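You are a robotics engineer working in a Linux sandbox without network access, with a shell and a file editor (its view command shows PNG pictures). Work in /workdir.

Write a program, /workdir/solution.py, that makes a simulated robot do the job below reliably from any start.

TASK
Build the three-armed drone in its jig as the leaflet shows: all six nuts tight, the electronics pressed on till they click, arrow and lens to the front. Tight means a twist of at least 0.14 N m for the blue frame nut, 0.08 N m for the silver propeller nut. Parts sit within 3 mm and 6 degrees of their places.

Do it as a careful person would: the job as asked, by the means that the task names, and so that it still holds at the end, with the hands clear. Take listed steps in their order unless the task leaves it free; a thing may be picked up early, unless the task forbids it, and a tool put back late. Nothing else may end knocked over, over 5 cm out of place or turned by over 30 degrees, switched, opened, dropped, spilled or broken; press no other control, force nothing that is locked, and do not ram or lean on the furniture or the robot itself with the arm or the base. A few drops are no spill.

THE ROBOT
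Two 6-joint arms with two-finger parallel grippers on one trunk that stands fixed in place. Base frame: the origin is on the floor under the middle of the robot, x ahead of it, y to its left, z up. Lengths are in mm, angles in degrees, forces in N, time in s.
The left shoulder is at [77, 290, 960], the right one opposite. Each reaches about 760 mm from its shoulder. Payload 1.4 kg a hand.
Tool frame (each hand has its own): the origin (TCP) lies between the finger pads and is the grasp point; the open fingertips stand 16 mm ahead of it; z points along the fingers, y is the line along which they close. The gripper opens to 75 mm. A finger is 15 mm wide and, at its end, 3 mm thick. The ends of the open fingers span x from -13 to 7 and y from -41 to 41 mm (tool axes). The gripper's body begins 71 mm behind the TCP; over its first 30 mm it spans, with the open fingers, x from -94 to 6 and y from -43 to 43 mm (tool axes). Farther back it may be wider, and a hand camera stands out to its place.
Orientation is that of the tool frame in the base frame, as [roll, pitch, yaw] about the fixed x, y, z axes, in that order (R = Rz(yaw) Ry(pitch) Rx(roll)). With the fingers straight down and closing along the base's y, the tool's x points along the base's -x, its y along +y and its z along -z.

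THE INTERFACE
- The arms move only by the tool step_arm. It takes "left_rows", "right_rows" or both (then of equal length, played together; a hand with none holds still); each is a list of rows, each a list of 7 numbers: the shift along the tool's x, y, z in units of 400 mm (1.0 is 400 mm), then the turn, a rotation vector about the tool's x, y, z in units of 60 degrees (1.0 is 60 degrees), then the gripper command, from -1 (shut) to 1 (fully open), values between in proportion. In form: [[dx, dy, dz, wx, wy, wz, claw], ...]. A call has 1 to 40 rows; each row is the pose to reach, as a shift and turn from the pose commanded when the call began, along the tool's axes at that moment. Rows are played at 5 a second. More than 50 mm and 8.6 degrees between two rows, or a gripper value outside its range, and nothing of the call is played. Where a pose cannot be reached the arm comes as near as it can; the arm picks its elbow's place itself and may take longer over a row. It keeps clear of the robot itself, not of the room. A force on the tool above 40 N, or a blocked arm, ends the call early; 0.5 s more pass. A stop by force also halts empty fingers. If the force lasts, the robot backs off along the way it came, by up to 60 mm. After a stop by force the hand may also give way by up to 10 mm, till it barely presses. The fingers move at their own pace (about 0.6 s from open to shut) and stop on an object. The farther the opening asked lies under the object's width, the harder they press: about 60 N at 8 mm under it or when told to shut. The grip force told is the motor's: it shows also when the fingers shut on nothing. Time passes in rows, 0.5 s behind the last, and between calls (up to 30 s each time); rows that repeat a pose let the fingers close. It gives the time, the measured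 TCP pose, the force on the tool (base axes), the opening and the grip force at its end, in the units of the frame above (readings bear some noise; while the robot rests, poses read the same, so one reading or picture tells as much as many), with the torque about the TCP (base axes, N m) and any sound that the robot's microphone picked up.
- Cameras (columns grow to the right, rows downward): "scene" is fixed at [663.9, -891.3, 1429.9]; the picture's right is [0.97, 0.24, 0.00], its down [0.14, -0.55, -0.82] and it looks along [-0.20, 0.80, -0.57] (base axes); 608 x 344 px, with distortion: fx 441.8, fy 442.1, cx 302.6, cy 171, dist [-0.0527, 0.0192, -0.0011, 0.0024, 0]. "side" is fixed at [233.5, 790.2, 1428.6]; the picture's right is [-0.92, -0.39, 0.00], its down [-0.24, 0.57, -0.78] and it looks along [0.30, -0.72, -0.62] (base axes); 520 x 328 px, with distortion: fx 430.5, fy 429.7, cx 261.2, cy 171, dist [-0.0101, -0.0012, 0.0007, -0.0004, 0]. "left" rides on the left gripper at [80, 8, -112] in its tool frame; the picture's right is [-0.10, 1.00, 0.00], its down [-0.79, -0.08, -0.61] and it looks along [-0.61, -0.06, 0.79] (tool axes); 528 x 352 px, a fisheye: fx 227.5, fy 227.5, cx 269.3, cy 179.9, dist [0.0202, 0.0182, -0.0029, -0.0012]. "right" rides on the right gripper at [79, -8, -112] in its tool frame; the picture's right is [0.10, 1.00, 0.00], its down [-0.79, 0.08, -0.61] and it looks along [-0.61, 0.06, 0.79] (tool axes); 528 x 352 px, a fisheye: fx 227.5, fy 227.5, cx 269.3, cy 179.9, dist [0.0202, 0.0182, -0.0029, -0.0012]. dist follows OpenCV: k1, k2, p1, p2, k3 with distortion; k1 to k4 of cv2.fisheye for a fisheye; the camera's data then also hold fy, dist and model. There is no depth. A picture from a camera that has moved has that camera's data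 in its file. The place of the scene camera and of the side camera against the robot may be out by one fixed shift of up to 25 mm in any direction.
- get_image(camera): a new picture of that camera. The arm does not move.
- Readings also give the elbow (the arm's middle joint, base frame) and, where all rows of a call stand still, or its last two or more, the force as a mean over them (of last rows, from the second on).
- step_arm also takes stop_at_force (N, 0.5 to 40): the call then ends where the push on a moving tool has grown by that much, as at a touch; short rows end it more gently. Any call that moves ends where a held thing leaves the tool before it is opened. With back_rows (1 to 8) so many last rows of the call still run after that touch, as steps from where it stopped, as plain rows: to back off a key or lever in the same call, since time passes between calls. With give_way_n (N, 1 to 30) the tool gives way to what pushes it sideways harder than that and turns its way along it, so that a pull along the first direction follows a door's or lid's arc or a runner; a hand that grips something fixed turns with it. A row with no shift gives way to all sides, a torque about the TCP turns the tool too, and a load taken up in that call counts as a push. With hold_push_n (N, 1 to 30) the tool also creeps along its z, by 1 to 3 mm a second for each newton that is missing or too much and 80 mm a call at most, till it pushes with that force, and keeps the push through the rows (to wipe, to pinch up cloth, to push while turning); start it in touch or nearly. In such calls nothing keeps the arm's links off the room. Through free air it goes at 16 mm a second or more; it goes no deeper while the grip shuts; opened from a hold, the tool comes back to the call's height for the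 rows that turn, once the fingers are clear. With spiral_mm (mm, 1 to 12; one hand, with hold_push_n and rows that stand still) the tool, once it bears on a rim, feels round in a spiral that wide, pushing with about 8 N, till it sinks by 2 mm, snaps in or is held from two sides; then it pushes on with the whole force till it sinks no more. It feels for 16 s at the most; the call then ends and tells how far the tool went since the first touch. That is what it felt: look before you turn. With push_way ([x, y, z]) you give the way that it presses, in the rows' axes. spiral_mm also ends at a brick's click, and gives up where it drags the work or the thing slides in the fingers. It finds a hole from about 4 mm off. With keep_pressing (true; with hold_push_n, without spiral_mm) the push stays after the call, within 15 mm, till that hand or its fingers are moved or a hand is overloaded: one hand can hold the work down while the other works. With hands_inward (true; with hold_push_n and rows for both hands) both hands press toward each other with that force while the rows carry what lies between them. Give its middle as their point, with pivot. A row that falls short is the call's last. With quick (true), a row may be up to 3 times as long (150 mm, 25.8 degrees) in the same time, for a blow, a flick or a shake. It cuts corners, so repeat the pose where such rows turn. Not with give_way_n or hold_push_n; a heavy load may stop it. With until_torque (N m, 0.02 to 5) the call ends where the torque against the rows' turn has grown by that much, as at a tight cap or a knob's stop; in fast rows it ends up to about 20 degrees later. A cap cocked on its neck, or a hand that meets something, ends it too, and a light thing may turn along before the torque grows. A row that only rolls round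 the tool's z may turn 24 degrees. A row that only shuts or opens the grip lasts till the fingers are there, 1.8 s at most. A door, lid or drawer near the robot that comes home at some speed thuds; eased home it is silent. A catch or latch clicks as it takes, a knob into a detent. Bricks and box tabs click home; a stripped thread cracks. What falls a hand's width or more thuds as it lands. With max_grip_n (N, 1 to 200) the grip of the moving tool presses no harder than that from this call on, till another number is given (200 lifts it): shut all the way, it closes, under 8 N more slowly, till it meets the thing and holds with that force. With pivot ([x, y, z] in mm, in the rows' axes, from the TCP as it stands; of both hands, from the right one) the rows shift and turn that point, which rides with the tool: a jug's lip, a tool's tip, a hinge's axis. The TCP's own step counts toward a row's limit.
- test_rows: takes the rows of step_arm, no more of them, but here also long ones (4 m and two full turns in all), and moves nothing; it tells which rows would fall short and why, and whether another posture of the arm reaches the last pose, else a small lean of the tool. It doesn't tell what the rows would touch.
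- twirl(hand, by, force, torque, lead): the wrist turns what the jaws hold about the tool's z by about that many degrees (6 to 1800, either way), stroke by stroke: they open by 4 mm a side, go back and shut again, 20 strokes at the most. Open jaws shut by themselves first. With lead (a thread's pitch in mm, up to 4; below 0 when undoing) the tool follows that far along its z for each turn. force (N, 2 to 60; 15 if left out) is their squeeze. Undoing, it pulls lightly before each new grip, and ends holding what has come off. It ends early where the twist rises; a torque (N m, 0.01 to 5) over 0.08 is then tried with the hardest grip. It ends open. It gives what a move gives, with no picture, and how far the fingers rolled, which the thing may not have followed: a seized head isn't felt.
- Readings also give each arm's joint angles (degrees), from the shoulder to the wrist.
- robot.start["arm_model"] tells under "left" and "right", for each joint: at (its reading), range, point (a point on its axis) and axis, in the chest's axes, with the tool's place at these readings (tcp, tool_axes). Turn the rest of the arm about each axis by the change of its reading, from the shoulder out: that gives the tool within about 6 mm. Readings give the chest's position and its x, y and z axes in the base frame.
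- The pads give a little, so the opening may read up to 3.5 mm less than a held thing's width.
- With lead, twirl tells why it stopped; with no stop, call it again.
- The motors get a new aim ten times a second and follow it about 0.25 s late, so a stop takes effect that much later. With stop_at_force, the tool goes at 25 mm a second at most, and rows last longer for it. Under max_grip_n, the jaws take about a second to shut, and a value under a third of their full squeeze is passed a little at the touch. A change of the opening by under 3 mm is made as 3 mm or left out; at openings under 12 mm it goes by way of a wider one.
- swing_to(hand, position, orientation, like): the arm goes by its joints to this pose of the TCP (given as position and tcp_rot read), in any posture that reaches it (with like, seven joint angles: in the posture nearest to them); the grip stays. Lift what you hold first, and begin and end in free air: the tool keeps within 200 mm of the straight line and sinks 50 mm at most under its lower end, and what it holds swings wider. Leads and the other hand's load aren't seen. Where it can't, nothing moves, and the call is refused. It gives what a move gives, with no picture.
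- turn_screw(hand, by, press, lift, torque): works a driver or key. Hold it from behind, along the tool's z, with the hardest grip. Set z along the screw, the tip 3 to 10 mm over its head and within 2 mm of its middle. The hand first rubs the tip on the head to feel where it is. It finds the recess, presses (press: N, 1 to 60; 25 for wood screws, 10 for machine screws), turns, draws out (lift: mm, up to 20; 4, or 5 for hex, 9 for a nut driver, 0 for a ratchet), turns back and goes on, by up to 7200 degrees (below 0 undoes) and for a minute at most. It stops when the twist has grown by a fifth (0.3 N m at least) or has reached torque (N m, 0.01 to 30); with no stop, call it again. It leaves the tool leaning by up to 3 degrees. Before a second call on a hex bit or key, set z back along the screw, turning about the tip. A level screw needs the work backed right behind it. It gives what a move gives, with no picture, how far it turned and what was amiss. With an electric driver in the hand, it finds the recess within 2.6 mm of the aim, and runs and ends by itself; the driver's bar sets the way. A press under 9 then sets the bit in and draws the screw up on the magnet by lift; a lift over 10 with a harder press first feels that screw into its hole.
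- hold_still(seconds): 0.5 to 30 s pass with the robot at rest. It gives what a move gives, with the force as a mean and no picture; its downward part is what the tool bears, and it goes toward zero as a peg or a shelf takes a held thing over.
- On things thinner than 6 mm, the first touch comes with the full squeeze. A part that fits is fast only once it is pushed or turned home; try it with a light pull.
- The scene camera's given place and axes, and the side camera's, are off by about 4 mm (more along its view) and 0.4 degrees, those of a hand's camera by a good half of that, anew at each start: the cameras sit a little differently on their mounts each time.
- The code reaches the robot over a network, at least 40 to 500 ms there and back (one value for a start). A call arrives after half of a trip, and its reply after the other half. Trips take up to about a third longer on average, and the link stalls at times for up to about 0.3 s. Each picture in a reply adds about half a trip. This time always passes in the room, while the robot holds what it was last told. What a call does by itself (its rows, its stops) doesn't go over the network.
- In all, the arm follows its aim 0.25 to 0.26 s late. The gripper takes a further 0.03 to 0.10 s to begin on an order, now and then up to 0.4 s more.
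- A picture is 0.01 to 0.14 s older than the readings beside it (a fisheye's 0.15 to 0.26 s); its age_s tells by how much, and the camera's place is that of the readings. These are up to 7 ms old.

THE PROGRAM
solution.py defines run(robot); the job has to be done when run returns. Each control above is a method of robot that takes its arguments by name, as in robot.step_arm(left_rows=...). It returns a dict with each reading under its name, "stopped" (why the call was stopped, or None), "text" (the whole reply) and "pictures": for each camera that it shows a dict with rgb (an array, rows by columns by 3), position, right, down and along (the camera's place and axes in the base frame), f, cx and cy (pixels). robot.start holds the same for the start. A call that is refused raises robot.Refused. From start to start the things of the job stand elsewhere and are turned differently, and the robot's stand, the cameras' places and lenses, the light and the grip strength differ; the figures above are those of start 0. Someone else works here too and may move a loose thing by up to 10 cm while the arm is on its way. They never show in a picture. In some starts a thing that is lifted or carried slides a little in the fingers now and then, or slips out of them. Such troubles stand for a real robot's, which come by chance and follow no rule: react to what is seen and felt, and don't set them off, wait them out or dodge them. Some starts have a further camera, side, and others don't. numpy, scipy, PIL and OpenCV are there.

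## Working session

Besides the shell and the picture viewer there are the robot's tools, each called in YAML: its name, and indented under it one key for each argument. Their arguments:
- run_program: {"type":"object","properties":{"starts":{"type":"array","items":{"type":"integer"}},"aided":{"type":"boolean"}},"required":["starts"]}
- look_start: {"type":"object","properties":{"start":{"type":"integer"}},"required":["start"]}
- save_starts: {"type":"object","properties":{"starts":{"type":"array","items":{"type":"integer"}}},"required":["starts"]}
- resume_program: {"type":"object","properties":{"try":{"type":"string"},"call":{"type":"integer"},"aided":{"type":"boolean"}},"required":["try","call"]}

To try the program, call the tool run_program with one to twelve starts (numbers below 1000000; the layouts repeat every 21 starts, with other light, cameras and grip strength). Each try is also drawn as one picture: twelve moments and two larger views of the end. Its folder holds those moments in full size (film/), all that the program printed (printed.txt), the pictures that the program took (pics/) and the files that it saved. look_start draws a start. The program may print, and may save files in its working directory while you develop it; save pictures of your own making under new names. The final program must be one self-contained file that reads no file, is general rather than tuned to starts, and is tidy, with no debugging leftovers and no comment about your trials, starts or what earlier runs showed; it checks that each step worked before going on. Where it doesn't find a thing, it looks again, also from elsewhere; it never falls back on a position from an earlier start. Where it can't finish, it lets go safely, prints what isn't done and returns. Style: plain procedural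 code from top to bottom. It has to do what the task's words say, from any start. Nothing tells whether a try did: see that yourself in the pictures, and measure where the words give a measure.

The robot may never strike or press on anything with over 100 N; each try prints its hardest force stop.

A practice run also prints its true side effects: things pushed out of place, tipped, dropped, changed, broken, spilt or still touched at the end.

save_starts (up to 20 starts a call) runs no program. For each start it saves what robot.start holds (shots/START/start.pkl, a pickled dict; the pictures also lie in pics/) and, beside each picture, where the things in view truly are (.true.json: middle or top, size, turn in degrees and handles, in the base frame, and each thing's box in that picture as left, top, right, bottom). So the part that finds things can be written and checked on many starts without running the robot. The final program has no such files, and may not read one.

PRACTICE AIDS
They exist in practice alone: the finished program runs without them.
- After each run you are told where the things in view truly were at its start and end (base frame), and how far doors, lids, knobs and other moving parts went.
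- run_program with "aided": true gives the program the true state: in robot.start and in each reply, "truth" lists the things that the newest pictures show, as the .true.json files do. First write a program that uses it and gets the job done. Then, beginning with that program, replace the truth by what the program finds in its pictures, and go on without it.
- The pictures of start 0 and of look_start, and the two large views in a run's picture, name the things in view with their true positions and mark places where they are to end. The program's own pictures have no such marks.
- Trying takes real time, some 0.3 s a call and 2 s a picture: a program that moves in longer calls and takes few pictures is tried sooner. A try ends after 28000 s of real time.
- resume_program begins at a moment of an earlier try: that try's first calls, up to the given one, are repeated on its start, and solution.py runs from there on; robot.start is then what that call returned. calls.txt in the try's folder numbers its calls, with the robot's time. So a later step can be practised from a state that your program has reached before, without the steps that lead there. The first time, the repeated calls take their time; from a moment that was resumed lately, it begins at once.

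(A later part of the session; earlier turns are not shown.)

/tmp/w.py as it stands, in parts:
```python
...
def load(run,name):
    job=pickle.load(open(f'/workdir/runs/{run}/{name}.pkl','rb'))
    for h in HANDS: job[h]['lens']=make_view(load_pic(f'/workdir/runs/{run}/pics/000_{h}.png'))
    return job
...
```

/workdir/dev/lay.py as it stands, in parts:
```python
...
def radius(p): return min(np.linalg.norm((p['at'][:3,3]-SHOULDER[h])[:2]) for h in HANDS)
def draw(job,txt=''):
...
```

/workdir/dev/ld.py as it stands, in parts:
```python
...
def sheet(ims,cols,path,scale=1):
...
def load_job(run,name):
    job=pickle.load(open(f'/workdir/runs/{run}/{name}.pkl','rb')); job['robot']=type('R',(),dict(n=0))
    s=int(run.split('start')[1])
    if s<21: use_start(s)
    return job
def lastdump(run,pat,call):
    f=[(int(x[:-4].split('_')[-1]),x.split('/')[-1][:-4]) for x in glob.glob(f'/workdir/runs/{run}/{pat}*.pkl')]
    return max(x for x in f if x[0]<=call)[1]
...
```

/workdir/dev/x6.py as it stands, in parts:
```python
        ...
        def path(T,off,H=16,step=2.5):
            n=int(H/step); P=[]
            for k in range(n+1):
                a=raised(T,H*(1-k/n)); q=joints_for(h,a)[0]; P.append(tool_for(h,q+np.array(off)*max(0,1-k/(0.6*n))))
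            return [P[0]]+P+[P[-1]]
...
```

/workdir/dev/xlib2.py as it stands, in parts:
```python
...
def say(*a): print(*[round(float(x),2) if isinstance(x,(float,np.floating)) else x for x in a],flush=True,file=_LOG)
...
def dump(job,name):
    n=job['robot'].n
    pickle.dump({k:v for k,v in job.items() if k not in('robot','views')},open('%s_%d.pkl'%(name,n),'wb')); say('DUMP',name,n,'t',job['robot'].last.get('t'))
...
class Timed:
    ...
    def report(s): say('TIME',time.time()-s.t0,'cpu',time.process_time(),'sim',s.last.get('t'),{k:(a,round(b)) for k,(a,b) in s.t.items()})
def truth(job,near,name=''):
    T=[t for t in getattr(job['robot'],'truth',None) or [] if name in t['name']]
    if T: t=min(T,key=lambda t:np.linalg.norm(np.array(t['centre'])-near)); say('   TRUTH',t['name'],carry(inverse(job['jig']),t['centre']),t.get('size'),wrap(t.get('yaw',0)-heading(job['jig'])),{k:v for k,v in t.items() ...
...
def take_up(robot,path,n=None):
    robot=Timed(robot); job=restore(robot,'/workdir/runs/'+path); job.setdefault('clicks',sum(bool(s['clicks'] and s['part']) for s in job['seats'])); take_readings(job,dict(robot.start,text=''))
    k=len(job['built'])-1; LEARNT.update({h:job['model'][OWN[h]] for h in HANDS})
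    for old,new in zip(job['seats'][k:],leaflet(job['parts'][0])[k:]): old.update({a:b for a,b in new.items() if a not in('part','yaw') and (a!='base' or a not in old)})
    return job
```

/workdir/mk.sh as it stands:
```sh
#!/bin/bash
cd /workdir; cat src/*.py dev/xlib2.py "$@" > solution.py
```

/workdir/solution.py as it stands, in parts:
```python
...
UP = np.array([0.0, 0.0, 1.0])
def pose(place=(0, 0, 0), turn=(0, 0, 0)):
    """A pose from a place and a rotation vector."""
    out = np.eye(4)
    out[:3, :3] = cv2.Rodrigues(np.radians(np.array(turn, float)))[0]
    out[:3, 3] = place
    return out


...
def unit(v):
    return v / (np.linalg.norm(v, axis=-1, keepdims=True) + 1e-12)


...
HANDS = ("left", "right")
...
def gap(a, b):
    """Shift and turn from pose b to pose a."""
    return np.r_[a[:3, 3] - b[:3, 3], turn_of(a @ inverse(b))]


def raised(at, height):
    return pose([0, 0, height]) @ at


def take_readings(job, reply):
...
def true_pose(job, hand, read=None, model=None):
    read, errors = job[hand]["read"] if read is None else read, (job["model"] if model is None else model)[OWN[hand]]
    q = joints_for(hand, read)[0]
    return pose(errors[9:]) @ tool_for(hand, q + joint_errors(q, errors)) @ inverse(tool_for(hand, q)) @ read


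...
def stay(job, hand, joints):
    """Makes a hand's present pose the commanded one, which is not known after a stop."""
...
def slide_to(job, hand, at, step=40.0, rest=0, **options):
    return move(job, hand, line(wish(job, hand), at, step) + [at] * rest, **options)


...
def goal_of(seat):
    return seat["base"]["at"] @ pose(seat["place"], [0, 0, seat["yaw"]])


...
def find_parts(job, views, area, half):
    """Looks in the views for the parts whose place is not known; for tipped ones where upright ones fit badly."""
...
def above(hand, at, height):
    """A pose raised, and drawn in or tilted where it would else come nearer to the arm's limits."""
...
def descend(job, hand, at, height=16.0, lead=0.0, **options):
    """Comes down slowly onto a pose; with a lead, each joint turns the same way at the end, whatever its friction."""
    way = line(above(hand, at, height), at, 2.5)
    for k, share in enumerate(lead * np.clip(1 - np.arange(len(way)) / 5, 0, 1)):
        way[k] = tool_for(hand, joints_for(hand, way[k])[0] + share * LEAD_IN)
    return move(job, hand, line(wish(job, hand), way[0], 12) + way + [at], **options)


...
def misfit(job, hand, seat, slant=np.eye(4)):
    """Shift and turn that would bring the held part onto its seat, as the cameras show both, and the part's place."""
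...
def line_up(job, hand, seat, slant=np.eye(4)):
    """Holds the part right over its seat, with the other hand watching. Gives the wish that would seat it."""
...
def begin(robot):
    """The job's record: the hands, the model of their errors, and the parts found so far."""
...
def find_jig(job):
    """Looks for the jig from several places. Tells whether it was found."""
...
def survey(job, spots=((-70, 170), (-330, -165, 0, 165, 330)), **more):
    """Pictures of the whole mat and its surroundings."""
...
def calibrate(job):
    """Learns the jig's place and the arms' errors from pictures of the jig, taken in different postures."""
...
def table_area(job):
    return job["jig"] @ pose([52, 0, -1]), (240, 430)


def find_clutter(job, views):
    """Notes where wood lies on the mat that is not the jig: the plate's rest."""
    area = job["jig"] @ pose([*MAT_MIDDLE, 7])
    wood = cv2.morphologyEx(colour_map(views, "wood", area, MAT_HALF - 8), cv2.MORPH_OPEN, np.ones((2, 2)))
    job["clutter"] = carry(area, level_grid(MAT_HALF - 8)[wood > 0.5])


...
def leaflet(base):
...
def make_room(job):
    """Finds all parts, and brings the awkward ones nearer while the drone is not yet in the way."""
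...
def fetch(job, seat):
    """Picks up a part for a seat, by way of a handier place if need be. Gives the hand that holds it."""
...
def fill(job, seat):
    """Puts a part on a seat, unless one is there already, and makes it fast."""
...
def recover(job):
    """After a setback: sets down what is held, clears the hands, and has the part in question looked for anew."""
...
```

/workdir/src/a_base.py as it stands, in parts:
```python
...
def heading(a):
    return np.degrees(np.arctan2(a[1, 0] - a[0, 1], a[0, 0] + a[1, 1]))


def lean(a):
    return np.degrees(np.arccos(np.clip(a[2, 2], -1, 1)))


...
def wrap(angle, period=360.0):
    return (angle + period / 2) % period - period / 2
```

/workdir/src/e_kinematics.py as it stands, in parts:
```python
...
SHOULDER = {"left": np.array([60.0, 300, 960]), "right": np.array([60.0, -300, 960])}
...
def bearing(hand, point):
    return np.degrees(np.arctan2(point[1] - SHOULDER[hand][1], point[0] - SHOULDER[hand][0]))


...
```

```bash
cd /workdir && cat >> dev/xlib2.py <<'EOF'
def opening_moves(robot,room_first=False):
    robot=Timed(robot); job=begin(robot); find_jig(job); views=calibrate(job)+survey(job)
    find_parts(job,views,*table_area(job)); find_clutter(job,views); del views
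    job.update(built=job["parts"][:1],seats=leaflet(job["parts"][0]))
    if room_first: make_room(job)
    return job
def only(job,which,tries=3,upto=19):
    for k in range(len(job['built'])-1,upto):
        seat=job['seats'][k]
        if k in which:
            seat['base']=job['built'][seat['on']]; dump(job,'seat%d'%k)
            for attempt in range(tries):
                try:
                    if attempt: recover(job)
                    fill(job,seat); break
                except Setback as reason: say('SETBACK',reason,job['robot'].n)
            else: recover(job)
        job['built'].append(seat['part'] or dict(kind='none',at=goal_of(seat)))
def take_up_auto(robot,run):
    import glob,os
    best=None
    for f in glob.glob('/workdir/runs/%s_start*/log.txt'%run):
        for l in open(f):
            w=l.split()
            if l.startswith('DUMP') and -0.01<robot.start['t']-float(w[4])<6:
                p=os.path.dirname(f)+'/%s_%s.pkl'%(w[1],w[2]); j=pickle.load(open(p,'rb'))
                d=sum(np.linalg.norm(j[h]['read'][:3,3]-robot.start[h+'_position']) for h in HANDS)+0.01*(robot.start['t']-float(w[4]))
                if best is None or d<best[0]: best=(d,p)
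    say('TAKE UP',*best); return take_up(robot,best[1][len('/workdir/runs/'):])
EOF
cat > dev/x40.py <<'EOF'
def feel(job,hand,push=8,radius=5):
    arm=job[hand]
    reply=job['robot'].step_arm(**{hand+'_rows':[[0,0,0,0,0,0,-1]]*2},hold_push_n=push,spiral_mm=radius,push_way=(-UP@arm['aim'][:3,:3]).tolist())
    take_readings(job,reply); return reply
def trials(job,hand,seat):
    part=job[hand]['held']
    home=line_up(job,hand,seat); across=unit(home[:3,1]*[1,1,0]); along=np.cross(across,UP)
    for a,b in ((0,0),(2.5,0),(-2.5,0),(0,2.5),(4,0),(-3,-3),(0,0)):
        say('TRIAL',a,b)
        descend(job,hand,pose(a*along+b*across)@raised(home,seat['entry']+2),15,1)
        misfit(job,hand,seat); truth(job,goal_of(seat)[:3,3],'silver'); t=job['robot'].last['t']; before=true_pose(job,hand)
        reply=feel(job,hand); say('  FELT',gap(true_pose(job,hand),before),'dt',reply['t']-t,'F',job[hand]['force'])
        misfit(job,hand,seat); truth(job,goal_of(seat)[:3,3],'silver')
        stay(job,hand,reply[hand+'_joint angles']); say('  STAY',gap(true_pose(job,hand),before),'F',job[hand]['force'])
        slide_to(job,hand,above(hand,true_pose(job,hand),22),4)
def run(robot):
    job=opening_moves(robot); k=2 if job['jig'][1,3]>0 else 0
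    only(job,[k,13+k],upto=16+k); seat=job['seats'][16+k]; seat['base']=job['built'][seat['on']]; dump(job,'seat%d'%(16+k))
    hand=fetch(job,seat); dump(job,'held%d'%(16+k)); trials(job,hand,seat); job['robot'].report()
EOF
./mk.sh dev/x40.py; python3 -c "import ast;ast.parse(open('solution.py').read())"
```

```text
(no output)
```

run_program:
  starts: [0,9,4,14]
  aided: true

```text
start 0: the program crashed; ended at 279 s after 144 calls; force stops 0; side effects: tc spinner0 is still touched; tc prop1 is still touched; picture: runs/040_start0/film.png
truly, at the start (base frame, mm): motor arm middle [349.0, -254.0, 764.0], turned -105.0 degrees; orange propeller middle [556.0, -216.0, 746.0], turned 111.0 degrees; motor arm middle [423.0, -230.0, 764.0], turned -88.0 degrees; orange propeller middle [608.0, -314.0, 746.0], turned -2.0 degrees; motor arm middle [469.0, -222.0, 764.0], turned -90.0 degrees; orange propeller middle [489.0, -362.0, 744.0], turned -12.0 degrees; upper frame plate middle [711.0, 297.0, 760.0], turned -105.0 degrees; blue frame nut middle [425.0, 155.0, 748.0], turned -6.0 degrees; blue frame nut middle [338.0, 118.0, 748.0], turned -95.0 degrees; blue frame nut middle [363.0, 173.0, 748.0], turned -94.0 degrees; silver propeller nut middle [536.0, -98.0, 751.0], turned -99.0 degrees; silver propeller nut middle [568.0, -138.0, 751.0], turned 36.0 degrees; silver propeller nut middle [678.0, 97.0, 751.0], turned 160.0 degrees; flight controller middle [410.0, 349.0, 749.0], turned 18.0 degrees; flight battery middle [443.0, 225.0, 751.0], turned -77.0 degrees; nose camera middle [348.0, -105.0, 752.0], turned 141.0 degrees
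truly, at the end (base frame, mm): motor arm middle [349.0, -254.0, 764.0], turned -105.0 degrees; orange propeller middle [556.0, -216.0, 746.0], turned 111.0 degrees; motor arm middle [570.0, 29.0, 796.0], turned 4.0 degrees; orange propeller middle [621.0, 33.0, 804.0], turned 26.0 degrees; motor arm middle [507.0, -272.0, 764.0], turned -80.0 degrees; orange propeller middle [489.0, -362.0, 744.0], turned -12.0 degrees; upper frame plate middle [711.0, 297.0, 760.0], turned -105.0 degrees; blue frame nut middle [425.0, 155.0, 748.0], turned -6.0 degrees; blue frame nut middle [338.0, 118.0, 748.0], turned -95.0 degrees; blue frame nut middle [363.0, 173.0, 748.0], turned -94.0 degrees; silver propeller nut middle [646.0, 11.0, 793.0], turned -151.0 degrees; silver propeller nut middle [568.0, -138.0, 751.0], turned 36.0 degrees; silver propeller nut middle [678.0, 97.0, 751.0], turned 160.0 degrees; flight controller middle [410.0, 349.0, 749.0], turned 18.0 degrees; flight battery middle [443.0, 225.0, 751.0], turned -77.0 degrees; nose camera middle [348.0, -105.0, 752.0], turned 141.0 degrees
Traceback (most recent call last):
  File "solution.py", line 2239, in run
    hand=fetch(job,seat); dump(job,'held%d'%(16+k)); trials(job,hand,seat); job['robot'].report()
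                                                     ~~~~~~^^^^^^^^^^^^^^^
  File "solution.py", line 2233, in trials
    misfit(job,hand,seat); truth(job,goal_of(seat)[:3,3],'silver')
    ~~~~~~^^^^^^^^^^^^^^^
  File "solution.py", line 1554, in misfit
    at = look_both(job, hand)[0]["tool"] @ part["grip"]
         ~~~~~~~~~^^^^^^^^^^^
  File "solution.py", line 1544, in look_both
    raise Setback("the drone does not look as it should")
<run_path>.Setback: the drone does not look as it should

start 9: the program crashed; ended at 251 s after 132 calls; force stops 0; side effects: tc spinner2 is still touched; picture: runs/040_start9/film.png
truly, at the start (base frame, mm): motor arm middle [330.0, -243.0, 764.0], turned -98.0 degrees; orange propeller middle [690.0, 20.0, 746.0], turned 77.0 degrees; motor arm middle [404.0, -283.0, 764.0], turned -97.0 degrees; orange propeller middle [422.0, -424.0, 746.0], turned -3.0 degrees; motor arm middle [475.0, -274.0, 764.0], turned -76.0 degrees; orange propeller middle [609.0, -264.0, 746.0], turned 44.0 degrees; upper frame plate middle [433.0, 240.0, 768.0], turned -90.0 degrees; blue frame nut middle [380.0, 116.0, 748.0], turned 117.0 degrees; blue frame nut middle [350.0, -22.0, 748.0], turned -71.0 degrees; blue frame nut middle [392.0, 57.0, 748.0], turned -102.0 degrees; silver propeller nut middle [552.0, -141.0, 751.0], turned 19.0 degrees; silver propeller nut middle [588.0, -169.0, 751.0], turned -75.0 degrees; silver propeller nut middle [620.0, -131.0, 751.0], turned -56.0 degrees; flight controller middle [602.0, 51.0, 749.0], turned -86.0 degrees; flight battery middle [717.0, 289.0, 750.0], turned 58.0 degrees; nose camera middle [532.0, 82.0, 752.0], turned -114.0 degrees
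truly, at the end (base frame, mm): motor arm middle [330.0, -243.0, 764.0], turned -98.0 degrees; orange propeller middle [690.0, 20.0, 746.0], turned 77.0 degrees; motor arm middle [404.0, -283.0, 764.0], turned -97.0 degrees; orange propeller middle [422.0, -424.0, 746.0], turned -3.0 degrees; motor arm middle [475.0, 49.0, 815.0], turned 90.0 degrees; orange propeller middle [476.0, 101.0, 816.0], turned 47.0 degrees; upper frame plate middle [433.0, 240.0, 768.0], turned -90.0 degrees; blue frame nut middle [380.0, 116.0, 748.0], turned 117.0 degrees; blue frame nut middle [350.0, -22.0, 748.0], turned -71.0 degrees; blue frame nut middle [392.0, 57.0, 748.0], turned -102.0 degrees; silver propeller nut middle [552.0, -141.0, 751.0], turned 19.0 degrees; silver propeller nut middle [588.0, -169.0, 751.0], turned -75.0 degrees; silver propeller nut middle [478.0, 103.0, 834.0], turned -38.0 degrees; flight controller middle [602.0, 51.0, 749.0], turned -86.0 degrees; flight battery middle [717.0, 289.0, 750.0], turned 58.0 degrees; nose camera middle [532.0, 82.0, 752.0], turned -114.0 degrees
Traceback (most recent call last):
  File "solution.py", line 2239, in run
    hand=fetch(job,seat); dump(job,'held%d'%(16+k)); trials(job,hand,seat); job['robot'].report()
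                                                     ~~~~~~^^^^^^^^^^^^^^^
  File "solution.py", line 2231, in trials
    misfit(job,hand,seat); truth(job,goal_of(seat)[:3,3],'silver'); t=job['robot'].last['t']; before=true_pose(job,hand)
    ~~~~~~^^^^^^^^^^^^^^^
  File "solution.py", line 1554, in misfit
    at = look_both(job, hand)[0]["tool"] @ part["grip"]
         ~~~~~~~~~^^^^^^^^^^^
  File "solution.py", line 1544, in look_both
    raise Setback("the drone does not look as it should")
<run_path>.Setback: the drone does not look as it should

start 4: the program crashed; ended at 263 s after 139 calls; force stops 0; side effects: tc spinner2 is still touched; picture: runs/040_start4/film.png
truly, at the start (base frame, mm): motor arm middle [337.0, -318.0, 764.0], turned -106.0 degrees; orange propeller middle [671.0, -255.0, 746.0], turned -139.0 degrees; motor arm middle [406.0, -285.0, 764.0], turned -91.0 degrees; orange propeller middle [742.0, -330.0, 744.0], turned 12.0 degrees; motor arm middle [463.0, -323.0, 764.0], turned -84.0 degrees; orange propeller middle [520.0, -276.0, 746.0], turned 104.0 degrees; upper frame plate middle [407.0, 200.0, 766.0], turned -46.0 degrees; blue frame nut middle [387.0, 74.0, 748.0], turned 141.0 degrees; blue frame nut middle [325.0, 38.0, 748.0], turned -83.0 degrees; blue frame nut middle [373.0, -82.0, 748.0], turned -26.0 degrees; silver propeller nut middle [599.0, -130.0, 751.0], turned -105.0 degrees; silver propeller nut middle [575.0, -212.0, 751.0], turned -91.0 degrees; silver propeller nut middle [542.0, -165.0, 751.0], turned 99.0 degrees; flight controller middle [618.0, 36.0, 749.0], turned -86.0 degrees; flight battery middle [590.0, 168.0, 751.0], turned 148.0 degrees; nose camera middle [469.0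, -423.0, 752.0], turned 71.0 degrees
truly, at the end (base frame, mm): motor arm middle [337.0, -318.0, 764.0], turned -106.0 degrees; orange propeller middle [671.0, -255.0, 746.0], turned -139.0 degrees; motor arm middle [406.0, -285.0, 764.0], turned -91.0 degrees; orange propeller middle [742.0, -330.0, 744.0], turned 12.0 degrees; motor arm middle [477.0, 64.0, 792.0], turned 89.0 degrees; orange propeller middle [478.0, 113.0, 775.0], turned 180.0 degrees; upper frame plate middle [407.0, 200.0, 766.0], turned -46.0 degrees; blue frame nut middle [387.0, 74.0, 748.0], turned 141.0 degrees; blue frame nut middle [325.0, 38.0, 748.0], turned -83.0 degrees; blue frame nut middle [373.0, -82.0, 748.0], turned -26.0 degrees; silver propeller nut middle [599.0, -130.0, 751.0], turned -105.0 degrees; silver propeller nut middle [575.0, -212.0, 751.0], turned -91.0 degrees; silver propeller nut middle [480.0, 72.0, 821.0], turned 148.0 degrees; flight controller middle [618.0, 36.0, 749.0], turned -86.0 degrees; flight battery middle [590.0, 168.0, 751.0], turned 148.0 degrees; nose camera middle [469.0, -423.0, 752.0], turned 71.0 degrees
Traceback (most recent call last):
  File "solution.py", line 2239, in run
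    hand=fetch(job,seat); dump(job,'held%d'%(16+k)); trials(job,hand,seat); job['robot'].report()
                                                     ~~~~~~^^^^^^^^^^^^^^^
  File "solution.py", line 2233, in trials
    misfit(job,hand,seat); truth(job,goal_of(seat)[:3,3],'silver')
    ~~~~~~^^^^^^^^^^^^^^^
  File "solution.py", line 1554, in misfit
    at = look_both(job, hand)[0]["tool"] @ part["grip"]
         ~~~~~~~~~^^^^^^^^^^^
  File "solution.py", line 1544, in look_both
    raise Setback("the drone does not look as it should")
<run_path>.Setback: the drone does not look as it should

start 14: the program crashed; ended at 249 s after 127 calls; force stops 0; side effects: tc spinner2 is still touched; picture: runs/040_start14/film.png
truly, at the start (base frame, mm): motor arm middle [339.0, -146.0, 764.0], turned -107.0 degrees; orange propeller middle [431.0, -346.0, 746.0], turned 158.0 degrees; motor arm middle [404.0, -226.0, 764.0], turned -88.0 degrees; orange propeller middle [564.0, -170.0, 746.0], turned -166.0 degrees; motor arm middle [473.0, -204.0, 764.0], turned -93.0 degrees; orange propeller middle [680.0, 92.0, 746.0], turned 111.0 degrees; upper frame plate middle [515.0, 336.0, 765.0], turned -4.0 degrees; blue frame nut middle [342.0, 170.0, 748.0], turned -112.0 degrees; blue frame nut middle [390.0, 147.0, 748.0], turned 54.0 degrees; blue frame nut middle [356.0, -53.0, 748.0], turned -78.0 degrees; silver propeller nut middle [536.0, -105.0, 751.0], turned -73.0 degrees; silver propeller nut middle [647.0, -105.0, 751.0], turned -68.0 degrees; silver propeller nut middle [656.0, -63.0, 751.0], turned -77.0 degrees; flight controller middle [655.0, -194.0, 749.0], turned 117.0 degrees; flight battery middle [678.0, 224.0, 751.0],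 turned 105.0 degrees; nose camera middle [705.0, -63.0, 750.0], turned -37.0 degrees
truly, at the end (base frame, mm): motor arm middle [567.0, 24.0, 814.0], turned 1.0 degrees; orange propeller middle [431.0, -346.0, 746.0], turned 158.0 degrees; motor arm middle [404.0, -226.0, 764.0], turned -88.0 degrees; orange propeller middle [619.0, 25.0, 814.0], turned -149.0 degrees; motor arm middle [473.0, -204.0, 764.0], turned -93.0 degrees; orange propeller middle [680.0, 92.0, 746.0], turned 111.0 degrees; upper frame plate middle [515.0, 336.0, 765.0], turned -4.0 degrees; blue frame nut middle [342.0, 170.0, 748.0], turned -112.0 degrees; blue frame nut middle [390.0, 147.0, 748.0], turned 54.0 degrees; blue frame nut middle [356.0, -53.0, 748.0], turned -78.0 degrees; silver propeller nut middle [536.0, -105.0, 751.0], turned -73.0 degrees; silver propeller nut middle [647.0, -105.0, 751.0], turned -68.0 degrees; silver propeller nut middle [622.0, 26.0, 833.0], turned -102.0 degrees; flight controller middle [655.0, -194.0, 749.0], turned 117.0 degrees; flight battery middle [678.0, 224.0, 751.0], turned 105.0 degrees; nose camera middle [705.0, -63.0, 750.0], turned -37.0 degrees
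Traceback (most recent call last):
  File "solution.py", line 2239, in run
    hand=fetch(job,seat); dump(job,'held%d'%(16+k)); trials(job,hand,seat); job['robot'].report()
                                                     ~~~~~~^^^^^^^^^^^^^^^
  File "solution.py", line 2231, in trials
    misfit(job,hand,seat); truth(job,goal_of(seat)[:3,3],'silver'); t=job['robot'].last['t']; before=true_pose(job,hand)
    ~~~~~~^^^^^^^^^^^^^^^
  File "solution.py", line 1554, in misfit
    at = look_both(job, hand)[0]["tool"] @ part["grip"]
         ~~~~~~~~~^^^^^^^^^^^
  File "solution.py", line 1544, in look_both
    raise Setback("the drone does not look as it should")
<run_path>.Setback: the drone does not look as it should
```

```bash
cd /workdir; for s in 0 9 4 14; do echo == $s; sed -n '/DUMP held1[68]/,$p' runs/040_start$s/log.txt | grep -v "sight\|drone\|watch" | sed 's/  */ /g' | cut -c1-330; done
```

```text
== 0
DUMP held18 122 t 223.1
 depth 0.19 26.0 0.68
 held [-0.45 -0.08 0.5 -0.04 -0.01 0.03] 0.75
 misfit 127 [ -0.48 -1.79 -17.06 0.04 0.57 0. ] F [-0.4 -0.3 0.9] lag [-0.6 1.38 9.75] at [147.18 0.83 87.35]
 depth 0.2 26.0 -1.06
 held [ 0.69 0.27 -0.75 0.06 -0.2 -0.03] 0.73
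 misfit 130 [-0.23 -1.42 -9.78 -0.07 0.31 -0. ] F [0.3 0.3 0.8] lag [ 0.1 1.78 10.14] at [147.06 0.54 80.08]
TRIAL 0 0
 depth 0.23 25.0 0.92
 held [-0.56 -0.2 0.68 -0.06 0.22 0.01] 0.7
 misfit 133 [-0.58 0. -7.27 -0.24 -0.21 -0. ] F [-0.5 1. 0.4] lag [ 0.23 2.07 10.3 ] at [147.4 -0.82 77.63]
 TRUTH silver propeller nut [144.1 2.25 88. ] [16.0, 16.0, 19.0] -149.04 {'tilt': 1, 'foot_top_z': [821.0, 840.0]}
HEARD 134 250.6 ['the left tool went since the first touch: [7.0, -2.9, -4.7]', 'stopped in row 2 (left hand): it sank and bears again, or is held from two sides; the commanded pose is now the measured one']
 FELT [ 21.4 -9.28 -17.94 -3.23 -6.73 0.03] dt 7.0 F [ 0.3 0. -1. ]
 depth 0.22 18.0 -2.41
 held [ 1.55 -0.05 -1.89 -0.04 -0.02 0.05] 0.66
 misfit 136 [-22.23 10.69 10.08 2.48 6.73 -0.04] F [ 0.3 0. -1. ] lag [21.63 -6.93 -7.3 ] at [168.64 -9.75 60.18]
 TRUTH silver propeller nut [165.09 -8.76 70. ] [16.0, 16.0, 19.0] -149.04 {'tilt': 7, 'foot_top_z': [802.0, 824.0]}
 STAY [ 22.38 -7.44 -18.27 -3.11 -6.83 0.3 ] F [-2.3 0.3 0.8]
TRIAL 2.5 0
 depth 0.13 23.0 0.71
 held [-0.14 0.4 -0.09 -0. 0.12 0.01] 0.73
 misfit 141 [-4.96 5.54 -2.84 -0.18 -0.59 -0. ] F [-0.4 0.5 0.8] lag [3.19 1.25 6.06] at [150.64 -1.71 73.4 ]
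 TRUTH silver propeller nut [148.1 -0.75 84. ] [16.0, 16.0, 19.0] -149.04 {'tilt': 1, 'foot_top_z': [817.0, 836.0]}
HEARD 142 278.8 ['the left tool went since the first touch: [3.2, -0.9, -1.5]']
 FELT [ 22.74 -8.16 -36.52 -5.02 -6.91 -1.07] dt 22.6 F [-0.4 -1.1 6.9]
== 9
DUMP held16 113 t 207.7
 depth 0.16 32.0 0.76
 held [-0.3 0.6 0.69 0.02 -0.08 0. ] 0.44
 misfit 118 [ 0.42 -2.25 -13.1 -0.61 0.59 0. ] F [-1. -0.1 0.1] lag [0.1 1.56 5.87] at [ 2.36 128.13 83.19]
 depth 0.26 29.0 0.14
 held [-0.1 0.21 0.09 0.04 -0. -0.05] 0.45
 misfit 121 [ 0.68 -0.69 -8.53 0.03 -0.13 0. ] F [-0.1 0.8 1.1] lag [-0.16 1.69 4.59] at [ 2.24 126.5 78.59]
TRIAL 0 0
 depth 0.21 27.0 -1.61
 held [ 0.99 -0.14 -1.29 0.06 0.07 -0.08] 0.5
 misfit 124 [ 1.62 1.14 -6.33 0.16 0.13 -0. ] F [ 0.8 -0.3 0.2] lag [-0.62 1.96 4.33] at [ 1.4 124.7 76.34]
 TRUTH silver propeller nut [ -0.57 123.2 86. ] [16.0, 16.0, 19.0] -40.93 {'tilt': 0, 'foot_top_z': [820.0, 839.0]}
HEARD 125 245.2 ['the right tool went since the first touch: [-2.1, -1.3, 0.7]', 'stops so far: 1', 'stopped in row 2 (right hand): the arm was blocked; the commanded pose is now the measured one']
 FELT [ 2.71 2.81 -5.98 9.8 -8.91 0.27] dt 19.5 F [-0.5 0.1 0.3]
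 depth 0.17 31.0 0.46
 held [-0.5 0.07 0.19 -0.02 0.1 0.04] 0.54
 misfit 127 [-2.92 -3.88 -0.46 -8.63 9.05 0.17] F [-0.5 0.1 0.3] lag [ 4.18 6.76 -3.97] at [ 6.94 129.64 72.52]
 TRUTH silver propeller nut [ 3.42 126.2 81. ] [16.0, 16.0, 19.0] -37.93 {'tilt': 1, 'foot_top_z': [814.0, 834.0]}
HEARD 128 246.6 ['stops so far: 1']
 STAY [ 1.78 3.3 -5.96 9.77 -8.85 0.36] F [-0.1 1.2 -0.4]
HEARD 129 248.4 ['stops so far: 1']
TRIAL 2.5 0
HEARD 130 251.0 ['stops so far: 1']
== 4
DUMP held16 122 t 228.4
 depth 0.32 26.0 0.28
 held [-0.45 0.43 0. 0.01 -0.16 -0.02] 0.78
 misfit 127 [ 2.1 -2.16 -11.39 -0.53 0.2 0. ] F [ 0.3 0.8 -0.2] lag [-1.35 1.56 3.24] at [ -0.68 128.59 81.44]
 slid [ -0.5 -0.92 -0.36 9.35 -1.48 -17.57] 0.78
 depth 0.2 29.0 1.3
 held [ -1.4 -0.53 0.59 9.39 -1.43 -17.6 ] 0.78
 misfit 130 [-2.21 -0.85 -9.8 9.44 13.41 -0.04] F [ 0.1 0.4 -0.3] lag [-0.56 1.78 3.5 ] at [ 3.58 127.17 79.72]
 depth 0.28 30.0 -1.47
 held [ 1.37 0.03 -0.85 -0.03 -0.06 -0. ] 0.65
 misfit 133 [ 1.53 1.4 -9.1 3.35 4.02 -0.01] F [ 0.9 0.7 -0.2] lag [-1.13 0.98 3.43] at [ -0.07 124.9 79.08]
TRIAL 0 0
 depth 0.29 23.0 -0.18
 held [ 0.03 -0.05 -0.2 0.03 0.05 -0.02] 0.49
 misfit 136 [ 0.67 0.39 -5.06 1.55 2.33 -0.01] F [1.1 1.2 1.1] lag [-1.02 1.64 1.86] at [ 0.75 125.98 75.12]
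 TRUTH silver propeller nut [ 2.05 126.02 83. ] [16.0, 16.0, 19.0] 144.52 {'tilt': 14, 'foot_top_z': [815.0, 838.0]}
HEARD 137 263.0 ['the right tool went since the first touch: [0.3, 20.9, -2.8]', 'stopped in row 2 (right hand): it sank and bears again, or is held from two sides; the commanded pose is now the measured one']
 FELT [ 3.67 21.16 -5.14 7.67 -5.98 1.36] dt 12.4 F [-1.2 -0.9 0.3]
== 14
DUMP held18 108 t 205.7
 depth 0.12 19.0 -1.38
 held [ 0.48 0.12 0.39 -0.03 -0.11 0.02] 0.65
 misfit 113 [ 0.69 -3.31 -11.73 -0.77 0.18 0. ] F [ 0.4 -0.8 -0.2] lag [0.13 1.01 5.06] at [146.13 2. 81.42]
 depth 0.05 17.0 3.38
 held [-0.08 -0.03 -0.07 0.01 0.09 -0. ] 0.75
 misfit 116 [ 0.22 0.45 -8.62 0.29 -0.04 -0. ] F [ 1.8 1.8 -0.8] lag [-0.39 1.24 4.88] at [146.54 -1.67 78.75]
TRIAL 0 0
 depth 0.08 17.0 2.21
 held [-0.09 -0.12 -0.08 0.01 0.14 -0. ] 0.76
 misfit 119 [ 0.22 -0.2 -5.55 0.1 -0.27 -0. ] F [-2.1 -1.5 1. ] lag [-0.93 0.68 2.82] at [146.57 -1.1 75.45]
 TRUTH silver propeller nut [140.56 0.27 86. ] [16.0, 16.0, 19.0] -105.45 {'tilt': 1, 'foot_top_z': [820.0, 839.0]}
HEARD 120 241.9 ['the right tool went since the first touch: [-3.2, -2.9, 0.0]']
 FELT [ -2.19 2.35 -10.63 6.2 -10.35 -1.22] dt 19.2 F [4. 0.8 7.9]
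 slid [ 0.23 -0.28 -0.39 1.64 4.87 -1.38] 0.69
 depth 0.04 12.0 3.78
 held [ 0.23 -0.28 -0.39 1.64 4.87 -1.38] 0.69
 misfit 122 [-3.13 -0.43 0.27 -1.72 6.39 0.06] F [4. 0.8 7.9] lag [-3.93 2.58 -6.08] at [148.99 0.35 69.75]
 TRUTH silver propeller nut [142.56 0.29 80. ] [16.0, 16.0, 19.0] -103.45 {'tilt': 3, 'foot_top_z': [813.0, 833.0]}
 STAY [ -0.28 2.55 -4.52 6.49 -11.08 -1.25] F [0.3 0.7 0.2]
TRIAL 2.5 0
```

```bash
cd /workdir && for s in 2 6; do echo == $s; grep -B5 "does not get tight" runs/039_start$s/log.txt | sed 's/  */ /g' | cut -c1-200 | head -24; done; grep -h "^stroke" runs/039_start*/log.txt | awk '{print $3, $4}' | sort -n | uniq -c | tr '\n' ';'
```

```text
== 2
 stroke 1860 12 w 15.4 T [-0.13 -0.09 0.01] F [-3.9 1.8 0.9] [ 4.42 -3.86 0.36 -0.55 0.02 0.03]
 stroke 1920 12 w 16.4 T [-0.04 -0.02 0.05] F [-1.8 0.8 0.3] [ 4.3 -2.65 0.88 -0.33 -0.39 0.41]
 stroke 1980 12 w 15.4 T [-0.13 0.01 0.06] F [-3.6 3.1 -0.2] [ 4.41 -4.24 0.36 -0.46 -0.36 0.18]
 stroke 2040 12 w 15.4 T [-0.08 0.07 0.06] F [-3.3 0.8 0.1] [ 3.78 -3.63 0.48 -0.59 -0.53 0.01]
 stroke 2100 12 w 0.0 T [0.02 0.03 0.07] F [-2.4 1.3 0.6] [12.38 -2.32 3.65 -0.24 -2.01 -0.01]
SETBACK the frame nut does not get tight 461
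== 6
 stroke 1950 10 w 15.5 T [-0.21 0.04 0.04] F [-2.7 1. 0.9] [ 5.23 -1.93 -2.76 -0.56 0.13 0.22]
 stroke 2000 10 w 15.6 T [-0.1 0.11 0. ] F [-2.5 0.2 0.7] [ 4.94 -2.76 -3.08 -0.62 0.2 -0.01]
 stroke 2050 10 w 15.7 T [-0.15 0.02 0.03] F [-3. 1.5 -0.3] [ 5.15 -2.15 -2.48 -0.48 0.2 0.02]
 stroke 2100 10 w 16.5 T [-0.15 -0.02 0.01] F [-2.8 1. -0.5] [ 4.35 -1.66 -3.41 -0.26 0.39 0.03]
 stroke 2150 10 w 0.0 T [-0.02 -0.03 -0.03] F [-2.8 0.4 0.3] [12.99 -0.79 2.31 -0.42 -1.85 0.11]
SETBACK the frame nut does not get tight 477
--
 stroke 1900 19 w 14.8 T [ 0. -0.02 -0.03] F [ 2.8 -1.5 -0.1] [ 1.4 -0.95 3.58 0.02 -0.53 -0.25]
 stroke 1995 19 w 15.0 T [-0.01 0. 0.04] F [-4.3 0.5 0.9] [ 0.3 -1.26 2.99 0.02 -0.53 -0.35]
 stroke 2090 19 w 15.0 T [0.05 0.06 0.01] F [ 1.3 -1. 0. ] [ 1.41 -1.15 1.66 0.34 -0.29 -0.13]
HEARD 1649 3561.2 ['stopped in row 4 (left hand): the held thing left the tool; the commanded pose is now the measured one']
 stroke 2135 9 w 0.0 T [-0.04 0.01 0. ] F [-0.2 -0.3 0.7] [ 8.83 -2.24 10.57 -0.74 -2.4 1. ]
SETBACK the propeller nut does not get tight 1650
--
 stroke 85 4 w 14.6 T [0.05 0.11 0.03] F [ 3.4 -1.7 0. ] [ 1.72 -1.12 3.03 -0.21 -1.06 0.74]
HEARD 1662 3586.2 ['stopped in row 2 (left hand): the torque grew by the amount asked; the commanded pose is now the measured one']
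 stroke 90 5 w 14.4 T [-0.02 -0.05 -0.05] F [-1.5 1.1 -1.5] [ 3.92 0.46 2.68 -0.74 -0.91 0.74]
HEARD 1664 3589.2 ['stopped in row 2 (left hand): the held thing left the tool; the commanded pose is now the measured one']
 stroke 100 7 w 0.0 T [-0.02 -0.01 -0.01] F [-2. 0.9 0.1] [ 9.59 -1.58 9.85 -1.09 -2.67 0.61]
SETBACK the propeller nut does not get tight 1665
      1 55 20.0;      1 60 25.0;      1 60 35.0;      4 65 20.0;      1 65 25.0;      2 75 20.0;      1 90 20.0;      1 100 20.0;      1 100 55.0;      3 105 55.0;      1 115 50.0;      1 145 25.0;     13 195 0.0;     10 195 10.0;     11 195 5.0;
```

```bash
cd /workdir && python3 - <<'EOF'
import re
for s,key in ((2,'frame nut does not get tight'),(6,'propeller nut does not get tight')):
    L=open(f'runs/039_start{s}/log.txt').read().split('\n'); i=[k for k,l in enumerate(L) if key in l][0]; j=max(k for k in range(i) if L[k].startswith('stroke'))
    S=[l for l in L[j:i] if not 'sight' in l]
    for l in S[:5]+S[5:-1:5]+S[-1:]: print(re.sub(' +',' ',l)[:170])
    print('-- next'); 
    for l in L[i+1:i+12]:
        if 'sight' not in l: print(re.sub(' +',' ',l)[:170])
EOF
```

```text
stroke left 65 20.0
 at nut [ 3.18 -0.41 -0.38 -0.14 -0.2 0.06]
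 stroke 60 12 w 16.1 T [-0.14 -0.07 0.08] F [-0.3 0.2 -0.6] [ 3.19 -0.95 -0.48 -0.34 0.03 0.47]
 stroke 120 12 w 16.8 T [-0.11 -0.02 0.03] F [ 2.8 -1.2 0.3] [ 3.4 -2.55 0.7 -0.16 -0.3 0.11]
 stroke 180 12 w 15.4 T [-0.17 -0.1 0.05] F [-3.6 2.3 0.6] [ 3.58 -2.44 -1.5 -0.15 -0.3 0.31]
 stroke 240 12 w 16.4 T [-0.15 -0.04 -0.02] F [ 2.7 -0.5 -0.2] [ 3.92 -3.96 0.78 -0.2 -0.22 0.27]
 stroke 540 12 w 15.4 T [-0.16 0.01 0.01] F [-3.4 1.6 -0.4] [ 3.78 -2.64 -0.11 -0.46 -0.36 0.58]
 stroke 840 12 w 16.8 T [-0.2 -0.1 0.02] F [-3.8 1.1 -0.5] [ 2.69 -2.54 -2.18 -0.03 -0.12 0.07]
 stroke 1140 12 w 16.4 T [-0.14 -0.03 0.01] F [-3.6 2.6 -0.5] [ 3.42 -1.97 -0.1 -0.2 0.2 0.33]
 stroke 1440 12 w 15.4 T [0.1 0.05 0.03] F [ 2.4 -2.5 -0.2] [ 4.62 -2.76 1.08 -0.33 -0.18 0.14]
 stroke 1740 12 w 16.4 T [-0.07 0.05 0. ] F [-3.1 1.5 0.3] [ 4.08 -3.14 0.48 -0.64 -0.45 0.28]
 stroke 2040 12 w 15.4 T [-0.08 0.07 0.06] F [-3.3 0.8 0.1] [ 3.78 -3.63 0.48 -0.59 -0.53 0.01]
 stroke 2100 12 w 0.0 T [0.02 0.03 0.07] F [-2.4 1.3 0.6] [12.38 -2.32 3.65 -0.24 -2.01 -0.01]
-- next
DUMP rest6 463 t 914.4
stroke left 65 20.0
 at nut [ 4.38 -1.27 -0.81 0.05 -0.12 -0.15]
 stroke 60 12 w 15.7 T [-0.1 -0.11 0. ] F [-5.1 2.1 -1.1] [ 4.41 -2.51 -1.92 -0.03 0.29 0.26]
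 stroke 120 12 w 16.4 T [-0.14 0.11 0.04] F [-4.4 2.2 0.4] [ 3.69 -3.4 0.78 -0.51 -0.08 0.29]
HEARD 471 932.1 ['stopped in row 4 (left hand): the torque grew by the amount asked; the commanded pose is now the measured one']
 stroke 155 7 w 15.4 T [ 0.01 0.04 -0.01] F [ 0.7 0.1 -1. ] [ 6.39 -2.16 0.09 -0.28 -0.44 -1.02]
 stroke 165 9 w 15.4 T [0.01 0.12 0.22] F [ 3.1 -3. -0.5] [ 5.32 -3.41 1.17 -0.84 -1.37 1.16]
 stroke 175 11 w 15.4 T [-0.06 -0.05 0.33] F [-2.6 1. -1.3] [ 5.07 -3.23 -0.24 -1.08 -1.07 1.55]
 stroke 185 2 w 15.7 T [-0.16 -0.06 0.17] F [-3.5 1.1 -0.8] [ 0.91 -0.07 4.02 -0.25 -0.46 2.1 ]
stroke left 100 55.0
 at nut [ 2.24 1.01 3.7 -0.06 -0.34 0.06]
 stroke 95 19 w 15.2 T [-0.05 -0.02 0.05] F [-3.3 0.2 -0.6] [ 0.61 -0.23 0.56 0.4 -0.19 -0.01]
 stroke 190 19 w 15.1 T [-0.02 0.03 0.03] F [-2.4 1.7 1.4] [ 1.3 -2.27 2.56 0.14 -0.33 -0.21]
 stroke 285 19 w 15.0 T [-0.01 0.06 0.06] F [ 0.9 -0.6 0.2] [ 1.49 -1.14 1.3 0.21 -0.49 -0.06]
 stroke 380 19 w 14.8 T [0.02 0.08 0.06] F [ 0. -0.5 0.4] [ 1.49 -1.45 3.5 0.04 -0.58 -0.17]
 stroke 855 19 w 15.0 T [0.01 0.06 0.03] F [ 4.3 -1.4 -1. ] [ 1.09 -0.94 2.18 0.08 -0.43 -0.13]
 stroke 1330 19 w 14.7 T [ 0.05 0.11 -0.01] F [ 4.6 -1.7 0.6] [ 1.3 -0.74 -0.35 0.34 -0.29 -0.13]
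 stroke 1805 19 w 15.0 T [-0.01 0.06 0.02] F [ 1. 0.4 -0.1] [ 1.18 -1.33 0.99 0.13 -0.33 0.09]
 stroke 2135 9 w 0.0 T [-0.04 0.01 0. ] F [-0.2 -0.3 0.7] [ 8.83 -2.24 10.57 -0.74 -2.4 1. ]
-- next
DUMP rest18 1652 t 3566.1
stroke left 105 55.0
 at nut [ 0.39 0.28 2.72 -0. 0.03 -0.14]
HEARD 1656 3576.7 ['stopped in row 5 (left hand): the torque grew by the amount asked; the commanded pose is now the measured one']
 stroke 55 11 w 14.6 T [ 0.02 0.02 -0.04] F [-2. 0.6 1.4] [ 1.77 -0.8 -0.13 -0.51 -0.46 0.21]
 stroke 65 13 w 14.6 T [-0.01 -0.07 0.19] F [-2.8 1.5 -0.7] [ 0.64 -0.4 0.23 -0.04 -0.08 1.11]
 stroke 75 2 w 15.0 T [-0.05 0.01 0.05] F [-1. 0. 0.3] [ 0.85 -0.11 2.42 0.31 -0.78 0.75]
 stroke 85 4 w 14.6 T [0.05 0.11 0.03] F [ 3.4 -1.7 0. ] [ 1.72 -1.12 3.03 -0.21 -1.06 0.74]
HEARD 1662 3586.2 ['stopped in row 2 (left hand): the torque grew by the amount asked; the commanded pose is now the measured one']
 stroke 90 5 w 14.4 T [-0.02 -0.05 -0.05] F [-1.5 1.1 -1.5] [ 3.92 0.46 2.68 -0.74 -0.91 0.74]
```

```bash
cd /workdir && cat dev/lay.py | head -30; python3 - <<'EOF'
import pickle,json,glob,numpy as np
SH={'l':np.array([60,300]),'r':np.array([60,-300])}
for s in range(20):
    T={}
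    for f in glob.glob(f'/workdir/shots/{s}/pics/*.true.json')+glob.glob(f'/workdir/shots/{s}/*.true.json'):
        d=json.load(open(f)); d=d if isinstance(d,list) else d.get('things',d)
        for t in d: T[t['name'],tuple(t['centre'])]=t
    out=[]
    for (n,c),t in T.items():
        r=min(np.linalg.norm(np.array(c[:2])-v) for v in SH.values())
        if (r>660 or c[0]<260 or t.get('tilt',0)>8) and 'jig' not in n: out.append('%s r%d(%d,%d)%s'%(n.split()[-1][:4] if 'nut' not in n else n.split()[0],r,c[0],c[1],' t%d'%t['tilt'] if t.get('tilt',0)>4 else ''))
    print(s,len(T),'; '.join(out))
EOF
```

```text
def layout(s):
    f=glob.glob(f'/workdir/runs/034_start{s}/seat0_*.pkl')
    if f:
        job=pickle.load(open(f[0],'rb'))
    else:
        parts,jig=pickle.load(open(f'/tmp/found{s}.pkl','rb')); job=dict(clutter=np.zeros((0,3)),lost=[]); set_jig(job,jig)
        job['parts']+=[p for p in parts if p['kind']!='lower plate']
    job.update(built=job['parts'][:1],seats=leaflet(job['parts'][0])); return job
def radius(p): return min(np.linalg.norm((p['at'][:3,3]-SHOULDER[h])[:2]) for h in HANDS)
def draw(job,txt=''):
    im=np.full((480,800,3),128,np.uint8); jig=job['jig']
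    P=lambda p:np.int32(np.c_[400-p[:,1]*0.8,660-p[:,0]*0.8])
    cv2.polylines(im,[P(carry(jig,np.c_[rect(*np.c_[MAT_MIDDLE-MAT_HALF,MAT_MIDDLE+MAT_HALF].ravel()),np.zeros(4)]))],True,(90,90,90),1)
    for form,at in bodies(job):
        for so in form['solids']: cv2.fillConvexPoly(im,cv2.convexHull(P(carry(at,so['v']))),so['colour'].tolist() if form is not SHAPES['propeller nut'] else (255,255,255))
    for h in HANDS:
        for r,c in((620,(0,255,0)),(690,(255,255,0)),(750,(255,0,0))): cv2.circle(im,tuple(P(SHOULDER[h][None])[0].tolist()),int(r*0.8),c,1)
    cv2.putText(im,txt,(30,460),0,1,(255,255,255),2); return im
0 16 
1 16 silver r676(668,4)
2 16 
3 16 cont r695(688,1)
4 16 prop r682(742,-330)
5 16 prop r695(698,-22) t7
6 16 prop r675(712,-122); prop r689(704,54)
7 16 prop r525(585,-321) t12; prop r281(295,-145) t10
8 16 prop r687(698,43); blue r224(181,111); came r259(252,126)
9 16 prop r689(690,20); prop r382(422,-424) t16
10 16 prop r671(730,-347); prop r375(394,-471) t11
11 16 batt r689(687,-12)
12 16 
13 16 cont r689(699,-41)
14 16 prop r373(431,-346) t12; came r687(705,-63)
15 16 prop r663(722,-344); silver r682(688,-34)
16 16 silver r687(681,4); batt r675(698,77)
17 16 prop r698(736,-125); prop r744(747,-12) t12
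18 16 prop r743(802,248); prop r677(705,93); plat r226(122,518); blue r194(246,357)
19 16 silver r680(682,25)
```

```bash
cd /workdir && python3 dev/sm.py 039 5 6 17 18 | grep -v "^ [0-9]@\|^ 1[0-2]@" | cut -c1-900; grep -h "^PLAN" runs/039_start*/log.txt | sed -E 's/.*\(([0-9]+), ([-0-9]+), ([-0-9]+), .*/\3/' | sort -n | uniq -c | tr '\n' ';'
```

```text
== 039_start5  hard COMB hard prop nut L-1(stage) hard prop R-19(stage){4,0,50,2.5} hard prop R-20(stage){4,0,50,2.5} hard prop R-20(stage){4,0,50,2.5}
 13@854 t1741: prop R-4~..................~. ck0.79
 14@929 t1881: prop R-1.... ck0.89
 15@959 t1944: prop R-23(stage){4,0,50,2.5} prop R-23(stage){4,0,50,2.5} prop R-23(stage){4,0,50,2.5} prop R-30(stage){4,-15,50,2.5} [!no way to reach propeller 1126] [!no way to reach propeller 1126] [!no way to reach propeller 1126] [!no way to reach propeller 1126] [!no way to reach propeller 1126]
 TIME 2620.69 cpu 190.1 sim 2363.2
== 039_start6  hard prop nut R2(stage) hard COMB
 13@833 t1722: prop R-6~........ ck0.69
 14@873 t1801: prop R-17(stage){1,-45,50,4} prop R-1.... ck0.91
 15@918 t1903: prop L-19(stage){5,195,50,2.5} prop L-19(stage){5,195,50,2.5} prop L-19(stage){5,195,50,2.5} prop L-23(stage){5,195,50,2.5} [!no way to reach propeller 1084] COMB prop L-21(stage){5,180,50,2.5} prop L-23(stage){5,195,50,2.5} prop L-25(stage){5,180,52,2.5} prop L-5~..... ck0.84
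 16@1224 t2606: prop nut L1~..~.. ck0.42 stroke L195 2245 free 0.04 [ 0.06 0.04 -0.04 0.18 0.15] ck0.86 ck0.42
 17@1298 t2802: prop nut R1...~.. ck0.64 stroke R195 2245 free 0.04 [0.1 0.12 0.05 0.15 0.17] ck0.87 ck0.9 ck0.9 ck0.9 ck0.48
 18@1379 t3006: prop nut R0......... ck0.17 ck0.17 ck0.17 ck0.17 [!propeller nut is not on its seat 1428] prop nut L0 [!propeller nut is not where it was 1431] prop nut R-1.............~........ [!propeller nut does not go onto its seat 1512] prop nut R-4~..................... ck0.49 stroke L100 <left the tool 1649> [!propeller nut does not get tight 1650] stroke L105 <left the tool 1664> [!propeller nut does not get tight 1665]
 TIME 3779.54 cpu 283.16 sim 3599.0
== 039_start17  hard COMB hard prop nut R1(stage) hard prop nut L-3(stage) hard prop nut R3(stage) hard COMB hard
 13@860 t1995: prop R-1(stage) prop L-1...... ck0.9
 14@916 t2140: prop R-15(stage){0,0,52,2.5} prop R-2..... ck0.83
 15@966 t2264: [!no way to reach propeller 966] [!no way to reach propeller 968] [!no way to reach propeller 968] [!no way to reach propeller 968] [!no way to reach propeller 968]
 TIME 2581.16 cpu 153.81 sim 2285.1
== 039_start18  hard COMB hard prop nut L5(stage) hard prop nut L3(stage) [!propeller nut is not where it was 75] hard prop L-34(stage){5,180,52,2.5} hard camera L5(stage)
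      6 -10;     50 0;     56 10;     45 20;     22 28;     18 31;     10 34;      7 37;     15 40;     11 43;     12 46;      9 48;     29 50;     15 52;      6 54;
```

```bash
cd /workdir && cat > /tmp/d1.py <<'EOF'
exec(open('/workdir/dev/ld.py').read()); exec(open('/workdir/dev/lay.py').read())
ims=[]
for s in (5,6,17,8):
    job=load_job(f'039_start{s}',lastdump(f'039_start{s}','seat0',9999)); ims.append(draw(job,str(s)))
    for p in job['parts']:
        if p['kind']=='propeller' and radius(p)>650: print(s,p['at'][:3,3],radius(p).round(),heading(p['at']).round(),lean(p['at']).round(),[round(wrap(heading(p['at'])-bearing(h,p['at'][:3,3]),180)) for h in HANDS],[np.linalg.norm((p['at'][:3,3]-SHOULDER[h])[:2]).round() for h in HANDS])
sheet(ims,2,'/tmp/pv.png')
EOF
python3 /tmp/d1.py
```

```text
5 [705.42  -1.63 741.14] 711.0 40.0 3.0 [65, 16] [np.float64(712.0), np.float64(711.0)]
6 [702.86  53.2  741.37] 689.0 124.0 1.0 [-35, -85] [np.float64(689.0), np.float64(733.0)]
6 [ 703.61 -120.27  741.38] 668.0 81.0 1.0 [-66, 66] [np.float64(769.0), np.float64(668.0)]
17 [ 736.21 -125.19  742.7 ] 698.0 -1.0 1.0 [31, -16] [np.float64(799.0), np.float64(698.0)]
17 [751.21 -10.88 741.96] 749.0 34.0 5.0 [58, 11] [np.float64(758.0), np.float64(749.0)]
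8 [697.31  41.78 741.72] 688.0 129.0 1.0 [-29, -80] [np.float64(688.0), np.float64(723.0)]
```

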